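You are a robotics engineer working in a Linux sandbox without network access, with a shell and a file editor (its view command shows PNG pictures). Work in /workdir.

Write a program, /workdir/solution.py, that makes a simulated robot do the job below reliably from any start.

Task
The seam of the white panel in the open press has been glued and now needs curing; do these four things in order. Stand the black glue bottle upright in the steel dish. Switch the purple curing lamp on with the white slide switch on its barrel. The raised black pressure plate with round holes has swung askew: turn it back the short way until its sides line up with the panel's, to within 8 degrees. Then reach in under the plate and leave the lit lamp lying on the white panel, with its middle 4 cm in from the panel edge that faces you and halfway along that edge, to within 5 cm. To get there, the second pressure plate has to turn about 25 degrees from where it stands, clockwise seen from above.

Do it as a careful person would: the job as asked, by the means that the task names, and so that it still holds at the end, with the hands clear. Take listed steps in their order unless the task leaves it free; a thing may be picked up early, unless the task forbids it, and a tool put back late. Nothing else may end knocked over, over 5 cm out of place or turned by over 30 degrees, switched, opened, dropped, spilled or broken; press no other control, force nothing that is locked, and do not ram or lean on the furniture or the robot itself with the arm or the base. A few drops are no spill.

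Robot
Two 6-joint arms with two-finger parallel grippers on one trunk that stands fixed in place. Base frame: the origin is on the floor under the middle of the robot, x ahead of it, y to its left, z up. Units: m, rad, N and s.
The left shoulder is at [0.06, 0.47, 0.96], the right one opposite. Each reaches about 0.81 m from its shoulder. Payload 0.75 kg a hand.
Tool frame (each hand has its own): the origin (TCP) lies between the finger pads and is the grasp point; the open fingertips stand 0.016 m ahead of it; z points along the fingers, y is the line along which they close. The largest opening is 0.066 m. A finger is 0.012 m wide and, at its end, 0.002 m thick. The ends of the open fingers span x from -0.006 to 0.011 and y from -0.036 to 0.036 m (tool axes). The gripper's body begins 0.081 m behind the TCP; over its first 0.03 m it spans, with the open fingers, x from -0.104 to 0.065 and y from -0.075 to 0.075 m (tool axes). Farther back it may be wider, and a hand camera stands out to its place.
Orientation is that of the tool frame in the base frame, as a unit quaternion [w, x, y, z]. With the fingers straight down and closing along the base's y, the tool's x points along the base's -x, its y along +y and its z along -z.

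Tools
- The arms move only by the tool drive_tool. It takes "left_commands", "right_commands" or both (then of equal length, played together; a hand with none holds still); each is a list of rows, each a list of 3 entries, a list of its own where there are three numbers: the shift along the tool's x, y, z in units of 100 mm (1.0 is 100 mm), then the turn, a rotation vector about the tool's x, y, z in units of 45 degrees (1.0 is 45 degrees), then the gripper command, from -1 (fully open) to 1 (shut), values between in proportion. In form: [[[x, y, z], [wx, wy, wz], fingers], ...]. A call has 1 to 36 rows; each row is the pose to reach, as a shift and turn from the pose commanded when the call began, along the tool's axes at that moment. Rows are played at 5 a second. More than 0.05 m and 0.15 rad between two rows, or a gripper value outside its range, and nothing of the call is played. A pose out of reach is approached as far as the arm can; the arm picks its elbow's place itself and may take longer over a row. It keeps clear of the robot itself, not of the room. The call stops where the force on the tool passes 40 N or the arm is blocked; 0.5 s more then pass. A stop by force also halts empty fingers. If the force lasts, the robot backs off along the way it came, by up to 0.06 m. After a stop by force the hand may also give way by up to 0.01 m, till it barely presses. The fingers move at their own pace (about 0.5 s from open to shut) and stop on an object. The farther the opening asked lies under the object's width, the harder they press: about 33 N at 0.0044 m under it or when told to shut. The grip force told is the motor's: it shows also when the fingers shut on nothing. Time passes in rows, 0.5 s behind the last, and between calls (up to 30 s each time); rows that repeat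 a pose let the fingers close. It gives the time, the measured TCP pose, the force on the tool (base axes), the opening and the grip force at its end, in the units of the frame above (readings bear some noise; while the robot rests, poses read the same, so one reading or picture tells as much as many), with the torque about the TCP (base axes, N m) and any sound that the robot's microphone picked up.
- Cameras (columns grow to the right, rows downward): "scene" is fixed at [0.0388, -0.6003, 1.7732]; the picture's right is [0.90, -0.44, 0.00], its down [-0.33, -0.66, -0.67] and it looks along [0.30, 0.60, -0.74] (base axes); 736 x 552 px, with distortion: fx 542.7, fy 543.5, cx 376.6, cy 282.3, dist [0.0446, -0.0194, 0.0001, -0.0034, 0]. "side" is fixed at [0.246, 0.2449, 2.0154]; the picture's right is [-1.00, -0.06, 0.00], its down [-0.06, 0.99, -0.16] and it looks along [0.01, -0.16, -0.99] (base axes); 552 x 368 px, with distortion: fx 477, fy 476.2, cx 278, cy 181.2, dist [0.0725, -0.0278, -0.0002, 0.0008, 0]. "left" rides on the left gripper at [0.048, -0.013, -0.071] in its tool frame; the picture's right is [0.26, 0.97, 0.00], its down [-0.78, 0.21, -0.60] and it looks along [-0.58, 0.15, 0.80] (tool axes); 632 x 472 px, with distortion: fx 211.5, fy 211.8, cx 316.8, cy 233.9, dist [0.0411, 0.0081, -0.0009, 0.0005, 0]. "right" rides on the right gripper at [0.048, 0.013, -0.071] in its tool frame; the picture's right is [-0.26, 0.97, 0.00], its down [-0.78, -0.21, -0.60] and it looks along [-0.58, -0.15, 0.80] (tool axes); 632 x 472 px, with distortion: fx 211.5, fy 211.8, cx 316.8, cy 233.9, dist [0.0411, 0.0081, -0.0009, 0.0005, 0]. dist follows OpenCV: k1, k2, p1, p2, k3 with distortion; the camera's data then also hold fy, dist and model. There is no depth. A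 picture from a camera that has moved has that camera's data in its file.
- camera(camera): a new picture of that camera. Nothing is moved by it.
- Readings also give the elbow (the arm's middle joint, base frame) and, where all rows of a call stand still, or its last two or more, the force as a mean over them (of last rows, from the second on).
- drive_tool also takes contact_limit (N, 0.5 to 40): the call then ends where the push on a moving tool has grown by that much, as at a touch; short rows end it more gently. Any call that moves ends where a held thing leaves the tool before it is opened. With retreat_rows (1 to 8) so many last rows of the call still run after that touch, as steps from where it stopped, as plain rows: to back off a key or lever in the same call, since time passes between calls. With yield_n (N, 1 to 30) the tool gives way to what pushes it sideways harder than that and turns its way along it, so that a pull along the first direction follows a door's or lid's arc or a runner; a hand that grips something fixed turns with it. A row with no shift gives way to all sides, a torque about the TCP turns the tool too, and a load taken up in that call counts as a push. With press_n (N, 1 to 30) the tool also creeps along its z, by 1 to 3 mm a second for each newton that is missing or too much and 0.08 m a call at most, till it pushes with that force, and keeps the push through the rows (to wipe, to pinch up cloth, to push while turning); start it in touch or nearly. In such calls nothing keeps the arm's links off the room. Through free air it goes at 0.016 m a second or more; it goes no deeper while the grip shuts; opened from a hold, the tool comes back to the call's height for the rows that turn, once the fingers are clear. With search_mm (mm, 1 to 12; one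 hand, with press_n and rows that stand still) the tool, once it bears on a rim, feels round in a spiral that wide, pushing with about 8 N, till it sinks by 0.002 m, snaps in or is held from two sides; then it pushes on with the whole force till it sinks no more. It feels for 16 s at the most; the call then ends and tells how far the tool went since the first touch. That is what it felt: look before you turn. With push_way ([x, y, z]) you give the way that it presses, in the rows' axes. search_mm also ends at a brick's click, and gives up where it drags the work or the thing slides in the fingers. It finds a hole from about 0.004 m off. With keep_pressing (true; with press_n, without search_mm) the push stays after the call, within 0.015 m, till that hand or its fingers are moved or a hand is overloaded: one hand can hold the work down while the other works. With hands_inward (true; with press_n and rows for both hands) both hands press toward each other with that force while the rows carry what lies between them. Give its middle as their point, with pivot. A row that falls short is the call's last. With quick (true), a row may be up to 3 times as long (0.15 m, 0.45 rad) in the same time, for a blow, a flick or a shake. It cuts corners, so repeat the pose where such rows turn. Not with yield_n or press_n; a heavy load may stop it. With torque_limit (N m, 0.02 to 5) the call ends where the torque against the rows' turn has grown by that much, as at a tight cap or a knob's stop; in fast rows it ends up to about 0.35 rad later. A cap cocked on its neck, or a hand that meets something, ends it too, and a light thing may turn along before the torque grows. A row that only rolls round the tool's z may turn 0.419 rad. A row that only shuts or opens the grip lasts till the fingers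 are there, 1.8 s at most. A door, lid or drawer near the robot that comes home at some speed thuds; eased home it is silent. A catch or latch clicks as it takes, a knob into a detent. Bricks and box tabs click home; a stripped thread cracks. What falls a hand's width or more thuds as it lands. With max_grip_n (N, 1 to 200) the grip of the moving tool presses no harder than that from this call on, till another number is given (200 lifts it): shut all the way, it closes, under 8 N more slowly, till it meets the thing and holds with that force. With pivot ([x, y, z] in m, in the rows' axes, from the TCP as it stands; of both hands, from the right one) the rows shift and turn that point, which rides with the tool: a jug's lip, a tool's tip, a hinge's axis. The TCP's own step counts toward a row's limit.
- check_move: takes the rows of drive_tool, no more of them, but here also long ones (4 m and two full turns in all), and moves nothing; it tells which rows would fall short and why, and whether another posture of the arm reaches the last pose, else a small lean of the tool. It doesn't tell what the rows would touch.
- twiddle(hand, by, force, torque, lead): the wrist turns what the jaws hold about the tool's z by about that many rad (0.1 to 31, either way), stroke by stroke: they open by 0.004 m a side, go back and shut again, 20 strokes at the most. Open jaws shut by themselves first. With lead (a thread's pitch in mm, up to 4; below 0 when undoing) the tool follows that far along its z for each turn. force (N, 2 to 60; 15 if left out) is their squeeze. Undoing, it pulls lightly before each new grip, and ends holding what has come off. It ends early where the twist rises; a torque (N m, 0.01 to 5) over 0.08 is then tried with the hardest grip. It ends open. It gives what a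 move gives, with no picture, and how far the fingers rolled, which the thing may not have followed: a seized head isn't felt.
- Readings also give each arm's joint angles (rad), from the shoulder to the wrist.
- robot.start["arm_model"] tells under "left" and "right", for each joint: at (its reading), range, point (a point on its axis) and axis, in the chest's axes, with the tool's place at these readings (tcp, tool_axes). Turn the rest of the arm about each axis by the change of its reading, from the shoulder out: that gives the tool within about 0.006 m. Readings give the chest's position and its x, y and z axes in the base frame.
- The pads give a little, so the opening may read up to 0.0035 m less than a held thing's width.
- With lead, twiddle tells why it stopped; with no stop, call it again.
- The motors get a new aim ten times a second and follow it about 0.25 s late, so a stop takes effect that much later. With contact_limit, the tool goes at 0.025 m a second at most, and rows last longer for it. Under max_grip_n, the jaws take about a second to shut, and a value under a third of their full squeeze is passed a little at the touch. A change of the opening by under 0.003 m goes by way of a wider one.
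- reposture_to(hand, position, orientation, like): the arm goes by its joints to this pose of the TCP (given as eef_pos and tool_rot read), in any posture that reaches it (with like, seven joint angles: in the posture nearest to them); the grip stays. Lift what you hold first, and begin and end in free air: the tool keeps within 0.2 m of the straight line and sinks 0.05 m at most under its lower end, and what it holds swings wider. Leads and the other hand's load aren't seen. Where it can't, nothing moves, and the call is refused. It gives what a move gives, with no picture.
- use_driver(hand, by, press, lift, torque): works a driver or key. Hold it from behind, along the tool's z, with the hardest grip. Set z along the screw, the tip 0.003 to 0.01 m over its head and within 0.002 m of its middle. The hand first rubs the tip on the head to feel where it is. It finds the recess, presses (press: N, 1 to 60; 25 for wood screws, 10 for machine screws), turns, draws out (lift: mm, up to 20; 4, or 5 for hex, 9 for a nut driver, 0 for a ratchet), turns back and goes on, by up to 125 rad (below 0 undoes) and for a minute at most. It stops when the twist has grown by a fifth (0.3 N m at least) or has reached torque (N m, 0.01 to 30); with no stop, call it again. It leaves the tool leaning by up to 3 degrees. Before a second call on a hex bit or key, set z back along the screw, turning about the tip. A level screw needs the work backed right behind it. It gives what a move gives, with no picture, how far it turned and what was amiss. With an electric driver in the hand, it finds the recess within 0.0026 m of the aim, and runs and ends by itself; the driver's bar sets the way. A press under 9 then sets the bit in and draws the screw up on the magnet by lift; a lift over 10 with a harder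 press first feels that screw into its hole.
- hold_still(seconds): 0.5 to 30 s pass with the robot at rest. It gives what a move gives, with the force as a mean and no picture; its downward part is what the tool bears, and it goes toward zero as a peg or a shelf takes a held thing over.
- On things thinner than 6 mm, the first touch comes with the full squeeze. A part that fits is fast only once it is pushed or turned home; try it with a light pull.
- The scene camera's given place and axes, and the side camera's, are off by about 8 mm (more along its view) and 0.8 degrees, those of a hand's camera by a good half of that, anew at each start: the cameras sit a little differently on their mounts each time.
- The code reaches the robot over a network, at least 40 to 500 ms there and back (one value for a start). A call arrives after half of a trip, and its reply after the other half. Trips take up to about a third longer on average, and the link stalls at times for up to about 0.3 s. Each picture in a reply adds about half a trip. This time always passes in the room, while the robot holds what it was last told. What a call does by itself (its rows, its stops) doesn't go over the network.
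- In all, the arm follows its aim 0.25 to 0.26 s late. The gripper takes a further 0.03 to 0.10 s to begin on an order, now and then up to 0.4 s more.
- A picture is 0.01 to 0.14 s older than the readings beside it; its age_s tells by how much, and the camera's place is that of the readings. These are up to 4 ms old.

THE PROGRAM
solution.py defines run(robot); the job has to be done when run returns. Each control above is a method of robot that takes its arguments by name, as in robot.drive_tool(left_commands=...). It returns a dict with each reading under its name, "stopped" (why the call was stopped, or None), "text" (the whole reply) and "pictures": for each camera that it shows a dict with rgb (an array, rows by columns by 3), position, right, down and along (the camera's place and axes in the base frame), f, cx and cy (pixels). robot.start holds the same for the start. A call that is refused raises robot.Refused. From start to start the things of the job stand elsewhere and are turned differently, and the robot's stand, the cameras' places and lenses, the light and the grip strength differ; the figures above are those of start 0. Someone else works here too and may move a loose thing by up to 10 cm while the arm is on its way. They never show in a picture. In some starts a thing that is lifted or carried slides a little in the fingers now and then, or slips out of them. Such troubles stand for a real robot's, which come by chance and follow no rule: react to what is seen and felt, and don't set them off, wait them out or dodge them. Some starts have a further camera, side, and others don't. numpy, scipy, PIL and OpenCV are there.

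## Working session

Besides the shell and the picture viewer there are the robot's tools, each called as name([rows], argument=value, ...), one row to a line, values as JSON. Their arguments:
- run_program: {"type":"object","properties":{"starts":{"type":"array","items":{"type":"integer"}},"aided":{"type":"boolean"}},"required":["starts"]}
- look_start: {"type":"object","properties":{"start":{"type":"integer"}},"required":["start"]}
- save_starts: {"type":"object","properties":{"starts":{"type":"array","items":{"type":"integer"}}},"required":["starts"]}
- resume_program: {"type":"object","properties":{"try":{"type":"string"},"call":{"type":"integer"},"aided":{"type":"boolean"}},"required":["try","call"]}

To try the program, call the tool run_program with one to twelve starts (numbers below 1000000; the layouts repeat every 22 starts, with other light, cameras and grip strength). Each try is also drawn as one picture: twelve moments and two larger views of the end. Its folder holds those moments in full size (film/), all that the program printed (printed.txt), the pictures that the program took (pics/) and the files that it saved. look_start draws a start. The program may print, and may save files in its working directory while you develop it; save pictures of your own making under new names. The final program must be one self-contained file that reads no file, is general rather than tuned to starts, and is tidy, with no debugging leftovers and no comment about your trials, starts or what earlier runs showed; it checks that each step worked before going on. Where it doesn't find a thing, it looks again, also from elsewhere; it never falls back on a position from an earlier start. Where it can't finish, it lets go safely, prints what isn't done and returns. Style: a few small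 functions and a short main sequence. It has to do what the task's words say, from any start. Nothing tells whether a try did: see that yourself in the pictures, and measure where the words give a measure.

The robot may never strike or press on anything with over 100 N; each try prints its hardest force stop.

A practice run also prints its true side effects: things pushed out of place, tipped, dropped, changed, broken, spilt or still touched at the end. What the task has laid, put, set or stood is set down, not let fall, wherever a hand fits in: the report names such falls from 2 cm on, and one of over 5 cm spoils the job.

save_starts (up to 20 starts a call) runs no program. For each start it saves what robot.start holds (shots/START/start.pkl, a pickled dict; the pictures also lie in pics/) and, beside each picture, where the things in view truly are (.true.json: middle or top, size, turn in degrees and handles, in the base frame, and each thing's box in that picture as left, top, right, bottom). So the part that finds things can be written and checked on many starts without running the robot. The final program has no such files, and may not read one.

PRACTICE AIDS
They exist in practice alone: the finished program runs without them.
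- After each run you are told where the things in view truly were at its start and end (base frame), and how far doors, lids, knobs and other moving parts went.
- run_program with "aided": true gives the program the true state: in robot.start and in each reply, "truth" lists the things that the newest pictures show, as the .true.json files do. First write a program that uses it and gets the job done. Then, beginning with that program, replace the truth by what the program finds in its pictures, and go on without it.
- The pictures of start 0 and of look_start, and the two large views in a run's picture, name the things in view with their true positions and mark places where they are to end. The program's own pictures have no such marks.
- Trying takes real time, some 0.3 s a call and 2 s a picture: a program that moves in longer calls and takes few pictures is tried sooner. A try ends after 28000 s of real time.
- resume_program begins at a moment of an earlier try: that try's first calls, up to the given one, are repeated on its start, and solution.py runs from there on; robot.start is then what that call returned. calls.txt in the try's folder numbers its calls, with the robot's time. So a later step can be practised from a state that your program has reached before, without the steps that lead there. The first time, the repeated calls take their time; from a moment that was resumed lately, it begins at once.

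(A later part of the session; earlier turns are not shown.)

```bash
cd /workdir && cp -r dev dev_v020 && ls dev | head -80 && wc -l dev/p*.py && cat dev/p1_geom.py dev/p2_model.py
```

```text
ba.pkl
ba.py
ba2.pkl
ba2.py
bev0.pkl
bev1.pkl
bfit.py
build.sh
bx.py
data.py
dbg.py
dl.py
dv.py
e1.py
e2.py
ed.py
efit.py
el.npy
el.py
ev.py
f1.py
f2.py
final.py
fing.pkl
fl.py
fr.py
g1.py
h1.pkl
h1.py
h2.pkl
h2.py
h3.py
h4.pkl
h4.py
h5.py
h6.py
kin.py
kin0.py
kin1.py
lay.py
lfit.py
mfit.py
mock.py
mont.py
o1.py
o2.py
o3.py
o4.py
p1_geom.py
p2_model.py
p3_vision.py
p4_kin.py
p5_arm.py
p6_find.py
p7_task.py
rl.py
rp.py
s1.txt
s2.txt
sides.pkl
sim.py
sim2.py
sim3.py
sw.py
t1.py
t10.py
t11.py
t12.py
t13.py
t14.py
t15.py
t16.py
t17.py
t18.py
t19.py
t2.py
t20.py
t21.py
t22.py
t23.py
  127 dev/p1_geom.py
   86 dev/p2_model.py
  164 dev/p3_vision.py
   54 dev/p4_kin.py
  319 dev/p5_arm.py
  238 dev/p6_find.py
  600 dev/p7_task.py
 1588 total
"""Put the glue bottle in the dish, light the lamp, square the plate, lay the lamp on the panel.

The workplace is modelled as convex bodies. Their outlines are fitted to the camera pictures to
find the things and the true pose of each hand, and the same bodies keep the moves clear.
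"""
import itertools
from contextlib import suppress

import cv2
import numpy as np
from scipy.linalg import block_diag
from scipy.signal import fftconvolve
from scipy.sparse.csgraph import dijkstra
from scipy.spatial import ConvexHull
from scipy.spatial.distance import cdist
from scipy.spatial.transform import Rotation

# ---------------------------------------------------------------- geometry

inv = np.linalg.inv
UP = np.array([0.0, 0.0, 1.0])
BLACK, GREY, WHITE, SHINY, PURPLE, UNKNOWN = 0.0, 0.55, 1.0, -1.0, -2.0, np.nan


def pose(shift=(0, 0, 0), turn=(0, 0, 0)):
    """A 4x4 pose from a shift and a rotation vector."""
    result = np.eye(4)
    result[:3, :3] = cv2.Rodrigues(np.array(turn, float))[0]
    result[:3, 3] = shift
    return result


def small_pose(six):
    return pose(six[:3], six[3:6])


def pose_vector(frame):
    return np.r_[frame[:3, 3], Rotation.from_matrix(frame[:3, :3]).as_rotvec()]


def flat_pose(x, y, z=0.0, yaw=0.0):
    return pose((x, y, z), (0, 0, yaw))


def yaw_of(frame):
    return np.arctan2(frame[1, 0], frame[0, 0])


def apply(frame, points):
    return points @ np.swapaxes(frame[..., :3, :3], -1, -2) + frame[..., None, :3, 3]


def unit(vectors):
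    return vectors / (np.linalg.norm(vectors, axis=-1, keepdims=True) + 1e-12)


def slopes(function, x):
    """The value of a vector function and its numerical Jacobian."""
    value = function(x)
    return value, np.stack([function(x + step) - value for step in 1e-5 * np.eye(len(x))], -1) / 1e-5


def box(xs, ys, zs, radius=0.0):
    """Corners of a box whose upright edges are rounded."""
    angles = np.radians(np.arange(0, 91, 22.5))
    return np.array([(xs[i] + (2 * i - 1) * radius * (np.cos(a) - 1), ys[j] + (2 * j - 1) * radius * (np.sin(a) - 1), z)
                     for i in (0, 1) for j in (0, 1) for a in angles for z in zs])


def square(half, zs, radius):
    return box((-half, half), (-half, half), zs, radius)


def turned(*rings, sides=20):
    """Corners of a body of revolution about z, from (radius, z) rings."""
    angles = np.arange(sides) * 2 * np.pi / sides
    return np.array([(r * np.cos(a), r * np.sin(a), z) for r, z in rings for a in angles])


def thinned(points, cell):
    return points[np.unique(points // cell, axis=0, return_index=True)[1]]


class Body:
    """A rigid union of convex parts, each given as (corners, shade)."""

    def __init__(self, parts, spacing=0.004):
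        self.parts, self.shades = parts, np.array([shade for _, shade in parts])
        self.bounds = [(corners.min(0), corners.max(0)) for corners, _ in parts]
        self.planes, edges = [], []
        for index, (corners, _) in enumerate(parts):
            hull = ConvexHull(corners)
            self.planes.append(np.unique(hull.equations.round(5), axis=0))
            for face, side in np.argwhere(hull.neighbors > np.arange(hull.nsimplex)[:, None]):
                normals = hull.equations[[face, hull.neighbors[face, side]], :3]
                a, b = corners[np.delete(hull.simplices[face], side)]
                count = int(np.ceil(np.linalg.norm(b - a) / spacing))
                if normals[0] @ normals[1] < 0.9999:
                    edges += [np.r_[a + (b - a) * (k + 0.5) / count, unit(b - a), normals.ravel(), index]
                              for k in range(count)]
        self.points, self.tangents, self.normals_a, self.normals_b, part = np.split(np.array(edges), [3, 6, 9, 12], 1)
        self.part = part[:, 0].astype(int)
        all_corners = np.vstack([corners for corners, _ in parts])
        self.skin = np.vstack([thinned(all_corners, 0.004), thinned(self.points, 0.016)])

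    def cast(self, eye, rays):
        """Depth along each ray to the first part hit, and that part's index."""
        depths = []
        for planes in self.planes:
            facing = planes[:, :3] @ rays.T
            reach = -(planes @ np.r_[eye, 1])[:, None] / (facing + 1e-12)
            enter, leave = np.where(facing < 0, reach, 0).max(0), np.where(facing < 0, np.inf, reach).min(0)
            depths.append(np.where(enter < leave, enter, np.inf))
        return np.min(depths, 0), np.argmin(depths, 0)

    def distance(self, points, enough):
        """Distance of each point from the body (a lower bound, capped at `enough`)."""
        result = np.full(len(points), enough)
        x, y, z = points.T.copy()
        for planes, (low, high) in zip(self.planes, self.bounds):
            low, high = low - enough, high + enough
            near = np.flatnonzero((x > low[0]) & (x < high[0]) & (y > low[1]) & (y < high[1])
                                  & (z > low[2]) & (z < high[2]))
            if len(near):
                result[near] = np.minimum(result[near], (planes[:, :3] @ points[near].T + planes[:, 3:]).max(0))
        return result


# ---------------------------------------------------------------- shapes of the workplace and the robot

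TABLE_Z, TABLE_EDGE, PANEL_Z, PANEL_HALF = 0.8, -0.2841, 0.986, 0.1383
DISH_FLOOR, DISH_RIM = 0.014, 0.042
PLATE_Z, PLATE_HALF, PLATE_TOUCH = 1.1074, 0.1411, 0.1495
SWITCH_OFF, SWITCH_TRAVEL, SWITCH_TOP = 0.008, 0.008, 0.033


def around(corners):
    """A part and its copies a quarter turn apart."""
    return [apply(flat_pose(0, 0, 0, k * np.pi / 2), corners) for k in range(4)]


def lengthwise(corners):
    """A part made about z, laid along the lamp's axis."""
    return apply(pose((0, 0, 0.013), (0, np.pi / 2, 0)), corners)


STAND = Body([(box((-0.24, 0.177), (-0.602, 0.602), (0.772, 0.8364)), BLACK),
              (box((-0.22, -0.16), (-0.04, 0.04), (0.838, 1.9)), UNKNOWN)]
             + [(turned((0.11, 0.8364), (0.07, 0.9), sides=10) + [0.06, y, 0], UNKNOWN) for y in (-0.47, 0.47)], 0.01)

PRESS = Body(
    [(box((TABLE_EDGE, 0.2937), (-0.4217, 0.4431), (0.795, TABLE_Z)), WHITE),
     (box((-0.275, 0.28), (-0.41, 0.43), (0.0, 0.79)), GREY),
     (square(PANEL_HALF, (0.978, PANEL_Z), 0.0224), WHITE),
     (square(0.1587, (0.9594, 0.9764), 0.029), BLACK),
     (box((-0.085, 0.09), (-0.088, 0.092), (TABLE_Z, 0.816)), WHITE),
     (box((-0.0832, 0.085), (-0.082, 0.0912), (0.818, 0.85)), BLACK),
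     (turned((0.095, 0.85), (0.095, 0.9), (0.08, 0.9594)), UNKNOWN),
     (box((-0.1, -0.06), (-0.1, -0.06), (0.81, 0.9)), UNKNOWN),
     (box((-0.045, 0.06), (-0.33, -0.085), (0.81, 0.895)), UNKNOWN),
     (np.r_[box((-0.105, -0.06), (-0.315, -0.255), (0.8, 0.9)),
            box((-0.06, -0.02), (-0.345, -0.29), (0.94, 0.98))], UNKNOWN),
     (np.r_[box((-0.06, -0.02), (-0.345, -0.29), (0.94, 0.98)),
            box((0.08, 0.12), (-0.4, -0.32), (1.0, 1.12))], UNKNOWN),
     (box((0.08, 0.2), (0.365, 0.43), (0.8, 1.2)), UNKNOWN),
     (box((0.08, 0.2), (-0.42, -0.35), (0.8, 1.2)), UNKNOWN),
     (box((0.065, 0.22), (-0.43, 0.48), (1.19, 1.24)), UNKNOWN),
     (square(0.05, (1.118, 1.245), 0.05), UNKNOWN),
     (box((-0.085, 0.2), (-0.09, 0.115), (1.24, 1.8)), UNKNOWN),
     (box((-0.1, -0.015), (0.505, 0.605), (0.0, 1.3)), UNKNOWN),
     (np.array([(x, y, z) for x, z in ((-0.1, 1.325), (-0.035, 1.36), (0.1, 1.11), (0.0, 1.11))
                for y in (0.405, 0.73)]), UNKNOWN)]
    + [(corners, UNKNOWN) for corners in around(box((-0.158, -0.112), (-0.023, 0.023), (0.895, 0.95)))]
    + [(corners, UNKNOWN) for corners in around(box((-0.161, -0.11), (-0.036, 0.036), (0.946, 0.9594)))], 0.006)

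PLATE = Body([(square(PLATE_HALF, (PLATE_Z - 0.01, PLATE_Z + 0.01), 0.0196), BLACK)], 0.006)
SOLID = {PLATE: Body([(square(PLATE_TOUCH, (PLATE_Z - 0.01, PLATE_Z + 0.012), 0.01), UNKNOWN)], 0.02)}

BOTTLE = Body([(turned((0.02, 0), (0.023, 0.003), (0.023, 0.0177), sides=24), BLACK),
               (turned((0.023, 0.0177), (0.023, 0.0705), sides=24), SHINY),
               (turned((0.023, 0.0705), (0.023, 0.0798), (0.02, 0.0874), (0.012, 0.1005), sides=24), BLACK),
               (turned((0.0138, 0.1005), (0.0138, 0.106)), 0.8),
               (turned((0.0138, 0.106), (0.0135, 0.123)), WHITE)], 0.003)

DISH_WALL = turned((0.063, 0), (0.066, 0), (0.071, DISH_RIM), (0.076, DISH_RIM), sides=10).reshape(4, 10, 3)
DISH = Body([(turned((0.066, 0), (0.066, DISH_FLOOR), sides=10), SHINY)]
            + [(DISH_WALL[:, [k - 1, k]].reshape(8, 3), SHINY) for k in range(10)], 0.02)

BARREL = np.r_[square(0.0128, (-0.0737, 0.0378), 0.005), square(0.0118, [-0.0761], 0.0043),
               square(0.0096, (-0.0771, 0.0406), 0.0027)]
LAMP = Body([(lengthwise(BARREL), PURPLE),
             (lengthwise(turned((0.0105, 0.0406), (0.0105, 0.0674))), 0.8),
             (lengthwise(turned((0.0102, 0.0674), (0.0078, 0.078))), BLACK),
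             (box((-0.0253, -0.0145), (-0.0035, 0.0035), (0.0258, 0.0261)), WHITE),
             (box((-0.0774, -0.0771), (-0.0065, 0.0065), (0.0083, 0.0173)), WHITE)], 0.002)
SWITCH = Body([(box((-0.0062, 0.0062), (-0.0044, 0.0044), (0.026, SWITCH_TOP)), WHITE)], 0.002)

FINGERTIP = np.r_[box((-0.0017, 0.0079), (0, 0.003), [0.016]),
                  [(0.014, 0.0159, -0.014), (0.014, 0.003, -0.014), (-0.0124, 0.003, -0.014), (-0.008, 0.012, -0.014)]]
FINGER_ROOT = np.r_[box((-0.0124, 0.014), (0.001, 0.016), (-0.015, -0.014)),
                    box((-0.022, 0.026), (0.002, 0.036), (-0.05, -0.045)),
                    box((-0.025, 0.02), (0.002, 0.04), (-0.081, -0.08))]
FINGER = Body([(FINGERTIP, BLACK), (FINGER_ROOT, UNKNOWN)], 0.002)
OTHER_FINGER = Body([(corners * [1, -1, 1], shade) for corners, shade in FINGER.parts], 0.002)

PALM = Body([(box((-0.034, 0.034), (-0.075, 0.075), (-0.106, -0.081), 0.015), UNKNOWN),
             (box((-0.028, 0.028), (-0.03, 0.03), (-0.22, -0.106)), UNKNOWN),
             (box((-0.104, -0.028), (-0.023, 0.023), (-0.135, -0.088)), UNKNOWN)], 0.014)
LENS = Body([(box((0.03, 0.065), (-0.028, 0.028), (-0.095, -0.063)), UNKNOWN)], 0.014)
FOREARM = Body([(box((-0.04, 0.32), (-0.03, 0.03), (-0.03, 0.03)), UNKNOWN)], 0.02)
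UPPER_ARM = Body([(np.r_[box((-0.03, 0.03), (-0.03, 0.03), (0.0, 0.01)),
                         box((-0.02, 0.09), (-0.045, 0.045), (0.28, 0.33))], UNKNOWN)], 0.03)
```

```bash
cd /workdir && cat dev/p3_vision.py dev/p4_kin.py
```

```text
# ---------------------------------------------------------------- vision


class View:
    """An undistorted picture with its camera's pose.

    `layers` stacks its brightness on an image that is dark where the picture is purple.
    """

    def __init__(self, picture):
        fx, fy = picture["f"], picture.get("fy", picture["f"])
        lens = np.array([[fx, 0, picture["cx"]], [0, fy, picture["cy"]], [0, 0, 1]])
        distortion = np.array(picture.get("dist", np.zeros(5)), float)
        self.size = picture["rgb"].shape[1::-1]
        self.lens = cv2.getOptimalNewCameraMatrix(lens, distortion, self.size, 0)[0]
        rgb = cv2.undistort(np.ascontiguousarray(picture["rgb"]), lens, distortion, None, self.lens).astype(np.float32)
        self.rgb = rgb / np.percentile(rgb.reshape(-1, 3), 96, axis=0).astype(np.float32)
        self.grey = cv2.GaussianBlur(np.sqrt(self.rgb.mean(2)), (0, 0), 0.7)
        red, green, blue = cv2.split(cv2.GaussianBlur(self.rgb, (0, 0), 1))
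        self.purple = ((blue > 1.35 * green + 0.02) & (red > 0.85 * green)).astype(np.float32)
        self.layers = np.vstack([self.grey, 1.5 * np.minimum(green - blue, 0.03)])
        self.pose = np.eye(4)
        self.pose[:3] = np.c_[picture["right"], picture["down"], picture["along"], picture["position"]]
        self.gradients = {}

    def pixels(self, points):
        """Pixels of points given in the camera's frame."""
        return (points @ self.lens[:2].T) / np.maximum(points[..., 2:], 1e-3)

    def rays(self, pixels):
        return np.c_[pixels, np.ones(len(pixels))] @ inv(self.lens).T

    def shows(self, pixels, border=3):
        return ((pixels > border) & (pixels < np.subtract(self.size, border + 1))).all(-1)

    def gradient(self, blur):
        """Gradient of the layers at a scale, its length saturating at 1."""
        if blur not in self.gradients:
            smooth = cv2.GaussianBlur(self.layers, (0, 0), blur)
            raw = np.dstack([cv2.Sobel(smooth, -1, 1, 0), cv2.Sobel(smooth, -1, 0, 1)]) * blur * 0.3
            self.gradients[blur] = raw / np.sqrt((raw ** 2).sum(2, keepdims=True) + 0.01)
        return self.gradients[blur]


def sample(image, pixels):
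    """Image values at a two-dimensional array of pixels."""
    return cv2.remap(image, pixels.astype(np.float32), None, cv2.INTER_LINEAR)


def first_hits(scene, rays):
    """Depth, shade and identity of what camera rays meet in a list of (body, pose in the camera's frame)."""
    depth, shade, label = np.full(len(rays), np.inf), np.full(len(rays), GREY), np.full(len(rays), -1)
    for index, (body, frame) in enumerate(scene):
        reach, part = body.cast(inv(frame)[:3, 3], rays @ frame[:3, :3])
        nearer = reach < depth
        depth[nearer], shade[nearer] = reach[nearer], body.shades[part[nearer]]
        label[nearer] = 100 * index + part[nearer]
    return depth, shade, label


def outline(view, scene, used):
    """Visible silhouette points of the first `used` bodies: body index, point, picture normal, contrast, layer."""
    found = []
    for index, (body, frame) in enumerate(scene[:used]):
        to_eye = inv(frame)[:3, 3] - body.points
        rim = (body.normals_a * to_eye).sum(1) * (body.normals_b * to_eye).sum(1) < 0
        points = apply(frame, body.points)
        pixels = view.pixels(points)
        keep = np.flatnonzero(rim & view.shows(pixels) & (points[:, 2] > 0.01) & ~np.isnan(body.shades[body.part]))
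        keep = keep[np.unique(np.c_[pixels[keep] // 4, body.part[keep]], axis=0, return_index=True)[1]]
        along, out = (view.pixels(points[keep] + 1e-4 * way[keep] @ frame[:3, :3].T) - pixels[keep]
                      for way in (body.tangents, body.normals_a + body.normals_b))
        normals = unit(along[:, ::-1] * [1, -1])
        normals *= np.sign((normals * out).sum(1))[:, None]
        found.append((np.full(len(keep), index), body.points[keep], normals, pixels[keep], points[keep, 2],
                      100 * index + body.part[keep]))
    owner, points, normals, pixels, depth, label = map(np.concatenate, zip(*found))
    _, inner, seen = first_hits(scene, view.rays(pixels - 0.3 * normals))
    behind, outer, _ = first_hits(scene, view.rays(pixels + 2 * normals))
    tinted = (inner == PURPLE) != (outer == PURPLE)
    shiny = ((inner == SHINY) | (outer == SHINY)) & ~tinted
    distinct = tinted | ~np.isnan(outer) & (shiny | (abs(outer - inner) > 0.3))
    contrast = np.where(shiny, 0, np.sign(np.nan_to_num(outer) - inner))
    keep = (seen == label) & (behind > depth - 0.02) & distinct
    return owner[keep], points[keep], normals[keep], contrast[keep], tinted[keep]


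class Match:
    """The outline that a parametrised scene shows in one view; `layout(x)` lists (body, pose in the camera's frame)."""

    def __init__(self, view, layout, used, x):
        self.view = view
        owner, points, self.normals, self.contrast, layer = outline(view, layout(x), used)

        def placed(values):
            frames = np.array([frame for _, frame in layout(values)[:used]])[owner]
            return np.einsum("nij,nj->ni", frames[:, :3, :3], points) + frames[:, :3, 3]

        self.pixels, self.motion = slopes(lambda values: view.pixels(placed(values)), x)
        self.tolerance = 1 + 0.0005 * view.lens[0, 0] / placed(x)[:, 2]
        self.pixels[:, 1] += layer * view.size[1]
        self.across = np.einsum("ni,nij->nj", self.normals, self.motion)

    def scores(self, steps, blur):
        """How well the outline lies on the picture's edges after each of many parameter steps."""
        some = slice(None, None, 1 + len(self.pixels) // 200)
        moved = self.pixels[some] + (steps @ self.motion[some].reshape(-1, steps.shape[1]).T).reshape(len(steps), -1, 2)
        rise = np.einsum("kni,ni->kn", sample(self.view.gradient(blur), moved), self.normals[some].astype(np.float32))
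        return (np.where(self.contrast[some] == 0, rise, np.maximum(rise * self.contrast[some], 0)) ** 2).sum(1)

    def edges(self, step, reach):
        """Offset of the best edge along each normal within `reach` pixels, and its strength from 0 to 1."""
        offsets = np.arange(-reach - 1, reach + 1.1, 0.5)
        line = (self.pixels + self.motion @ step)[:, None] + offsets[:, None] * self.normals[:, None]
        sideways = self.normals[:, None, ::-1] * [1.5, -1.5]
        profile = sum(sample(self.view.layers, line + k * sideways) for k in (-1, 0, 1)) / 3
        rise, offsets = profile[:, 4:] - profile[:, :-4], offsets[2:-2]
        rise = np.where(self.contrast[:, None] == 0, abs(rise), rise * self.contrast[:, None])
        peaks = (rise[:, 1:-1] >= np.maximum(rise[:, :-2], rise[:, 2:])) * rise[:, 1:-1]
        best = np.argmax(peaks * np.exp(-0.5 * (offsets[1:-1] / reach) ** 2), 1)
        before, peak, after = (rise[np.arange(len(best)), best + k] for k in (0, 1, 2))
        between = np.clip(0.5 * (before - after) / np.minimum(before - 2 * peak + after, -1e-6), -1, 1)
        return offsets[best + 1] + 0.5 * between, np.clip((peaks[np.arange(len(best)), best] - 0.015) / 0.04, 0, 1)


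def rough_fit(match, spread, effort=60):
    """Random search for the parameter step that lays the outline on the picture; gives step and score."""
    if len(match.pixels) < 8:
        return np.zeros(len(spread)), 0.0
    random, root = np.random.default_rng(0), np.linalg.cholesky(spread)
    tries = random.normal(size=(100 * effort, len(spread))) * 1.2
    for blur, scatter in ((4, 0.3), (2.5, 0.15), (1.5, 0.07), (1.5, 0)):
        scores = match.scores(tries @ root.T, blur) - 0.5 * (tries ** 2).sum(1)
        best = tries[np.argsort(-scores)[:effort]]
        tries = np.vstack([best, np.repeat(best, 30, 0) + random.normal(size=(30 * effort, len(spread))) * scatter])
    return root @ best[0], scores.max()


def fine_fit(view, layout, used, x, prior, spread, reaches=(6, 4, 3)):
    """Robust least-squares fit of a scene's parameters to the edges in a view.

    Gives the parameters, their covariance, and the number and share of outline points found on an edge.
    """
    for reach in reaches:
        match, step = Match(view, layout, used, x), np.zeros(len(x))
        if not len(match.pixels):
            return x, spread, 0, 0.0
        for _ in range(3):
            offsets, strength = match.edges(step, reach)
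            weighted = match.across.T * strength / (1 + (3 * offsets / reach) ** 2) ** 2 / (0.6 * reach) ** 2
            information = weighted @ match.across + inv(spread)
            step += np.linalg.solve(information, weighted @ offsets + inv(spread) @ (prior - x - step))
        x = x + step
    found = strength * (abs(offsets) < match.tolerance)
    return x, inv(information), found.sum(), found.mean()


def search_fit(view, layout, used, prior, spread, effort=60):
    """A rough search, a narrower one and the fine fit."""
    x = prior
    for scale in (1, 1 / 9):
        x = x + rough_fit(Match(view, layout, used, x), spread * scale, effort)[0]
    return fine_fit(view, layout, used, x, prior, spread, (6, 4, 3, 3))

# ---------------------------------------------------------------- kinematics

SHOULDER, UPPER, FORE, HAND = np.array([0.06, 0.47, 0.96]), np.array([0.05955, 0.0, 0.3]), 0.3, 0.2
TOOL_AXES = pose(turn=(0, np.pi / 2, 0))
LOWEST, HIGHEST = np.array([-2.6, -1.8, 0.55, -3.03, 0.1, -3.03]), np.array([2.6, 1.2, 2.95, 3.03, 2.17, 3.03])
HOME = np.array([-0.5, -0.45, 1.7, 0.0, 1.75, 0.0])


def spin(axis, angles):
    """Poses that turn about a coordinate axis."""
    i, j = (axis + 1) % 3, (axis + 2) % 3
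    result = np.tile(np.eye(4), np.shape(angles) + (1, 1))
    result[..., i, i] = result[..., j, j] = np.cos(angles)
    result[..., j, i], result[..., i, j] = np.sin(angles), -np.sin(angles)
    return result


def aim(point, yaw, pitch, roll=0.0):
    """Tool poses from the fingers' heading, their dip below the horizontal and their roll."""
    result = spin(2, yaw) @ spin(1, pitch) @ spin(0, roll) @ TOOL_AXES
    result = result + np.zeros(np.shape(point)[:-1] + (4, 4))
    result[..., :3, 3] = point
    return result


def links(joints):
    """Poses of upper arm, forearm and tool in the shoulder's frame."""
    waist, shoulder, elbow, twist, wrist, roll = np.moveaxis(joints, -1, 0)
    upper = spin(2, waist) @ spin(1, shoulder)
    fore = upper @ pose(UPPER) @ spin(1, elbow - np.pi / 2)
    hand = fore @ pose((FORE, 0, 0)) @ spin(0, twist) @ spin(1, wrist) @ spin(0, roll)
    return upper, fore, hand @ pose((HAND, 0, 0)) @ TOOL_AXES


def solve(tool):
    """Joints for tool poses in the shoulder's frame; NaN where out of reach."""
    x, y, z = np.moveaxis(tool[..., :3, 3] - HAND * tool[..., :3, 2], -1, 0)
    waist, out, length = np.arctan2(y, x), np.hypot(x, y), np.linalg.norm(UPPER)
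    span = np.hypot(out, z)
    cosine = (length ** 2 + span ** 2 - FORE ** 2) / (2 * length * span)
    lean = np.arctan2(out, z) - np.arccos(np.where(cosine < 1, cosine, np.nan))
    dip = np.arctan2(length * np.cos(lean) - z, out - length * np.sin(lean))
    shoulder = lean - np.arctan2(UPPER[0], UPPER[2])
    rest = spin(1, -dip) @ spin(2, -waist) @ tool @ TOOL_AXES.T
    return np.stack([waist, shoulder, dip - shoulder + np.pi / 2, np.arctan2(rest[..., 1, 0], -rest[..., 2, 0]),
                     np.arccos(rest[..., 0, 0].clip(-1, 1)), np.arctan2(rest[..., 0, 1], rest[..., 0, 2])], -1)


def hand_parts(opening):
    """The bodies of a hand with their poses in the tool's frame, the two fingers first."""
    return [(FINGER, pose((0, opening / 2, 0))), (OTHER_FINGER, pose((0, -opening / 2, 0))),
            (PALM, np.eye(4)), (LENS, np.eye(4))]
```

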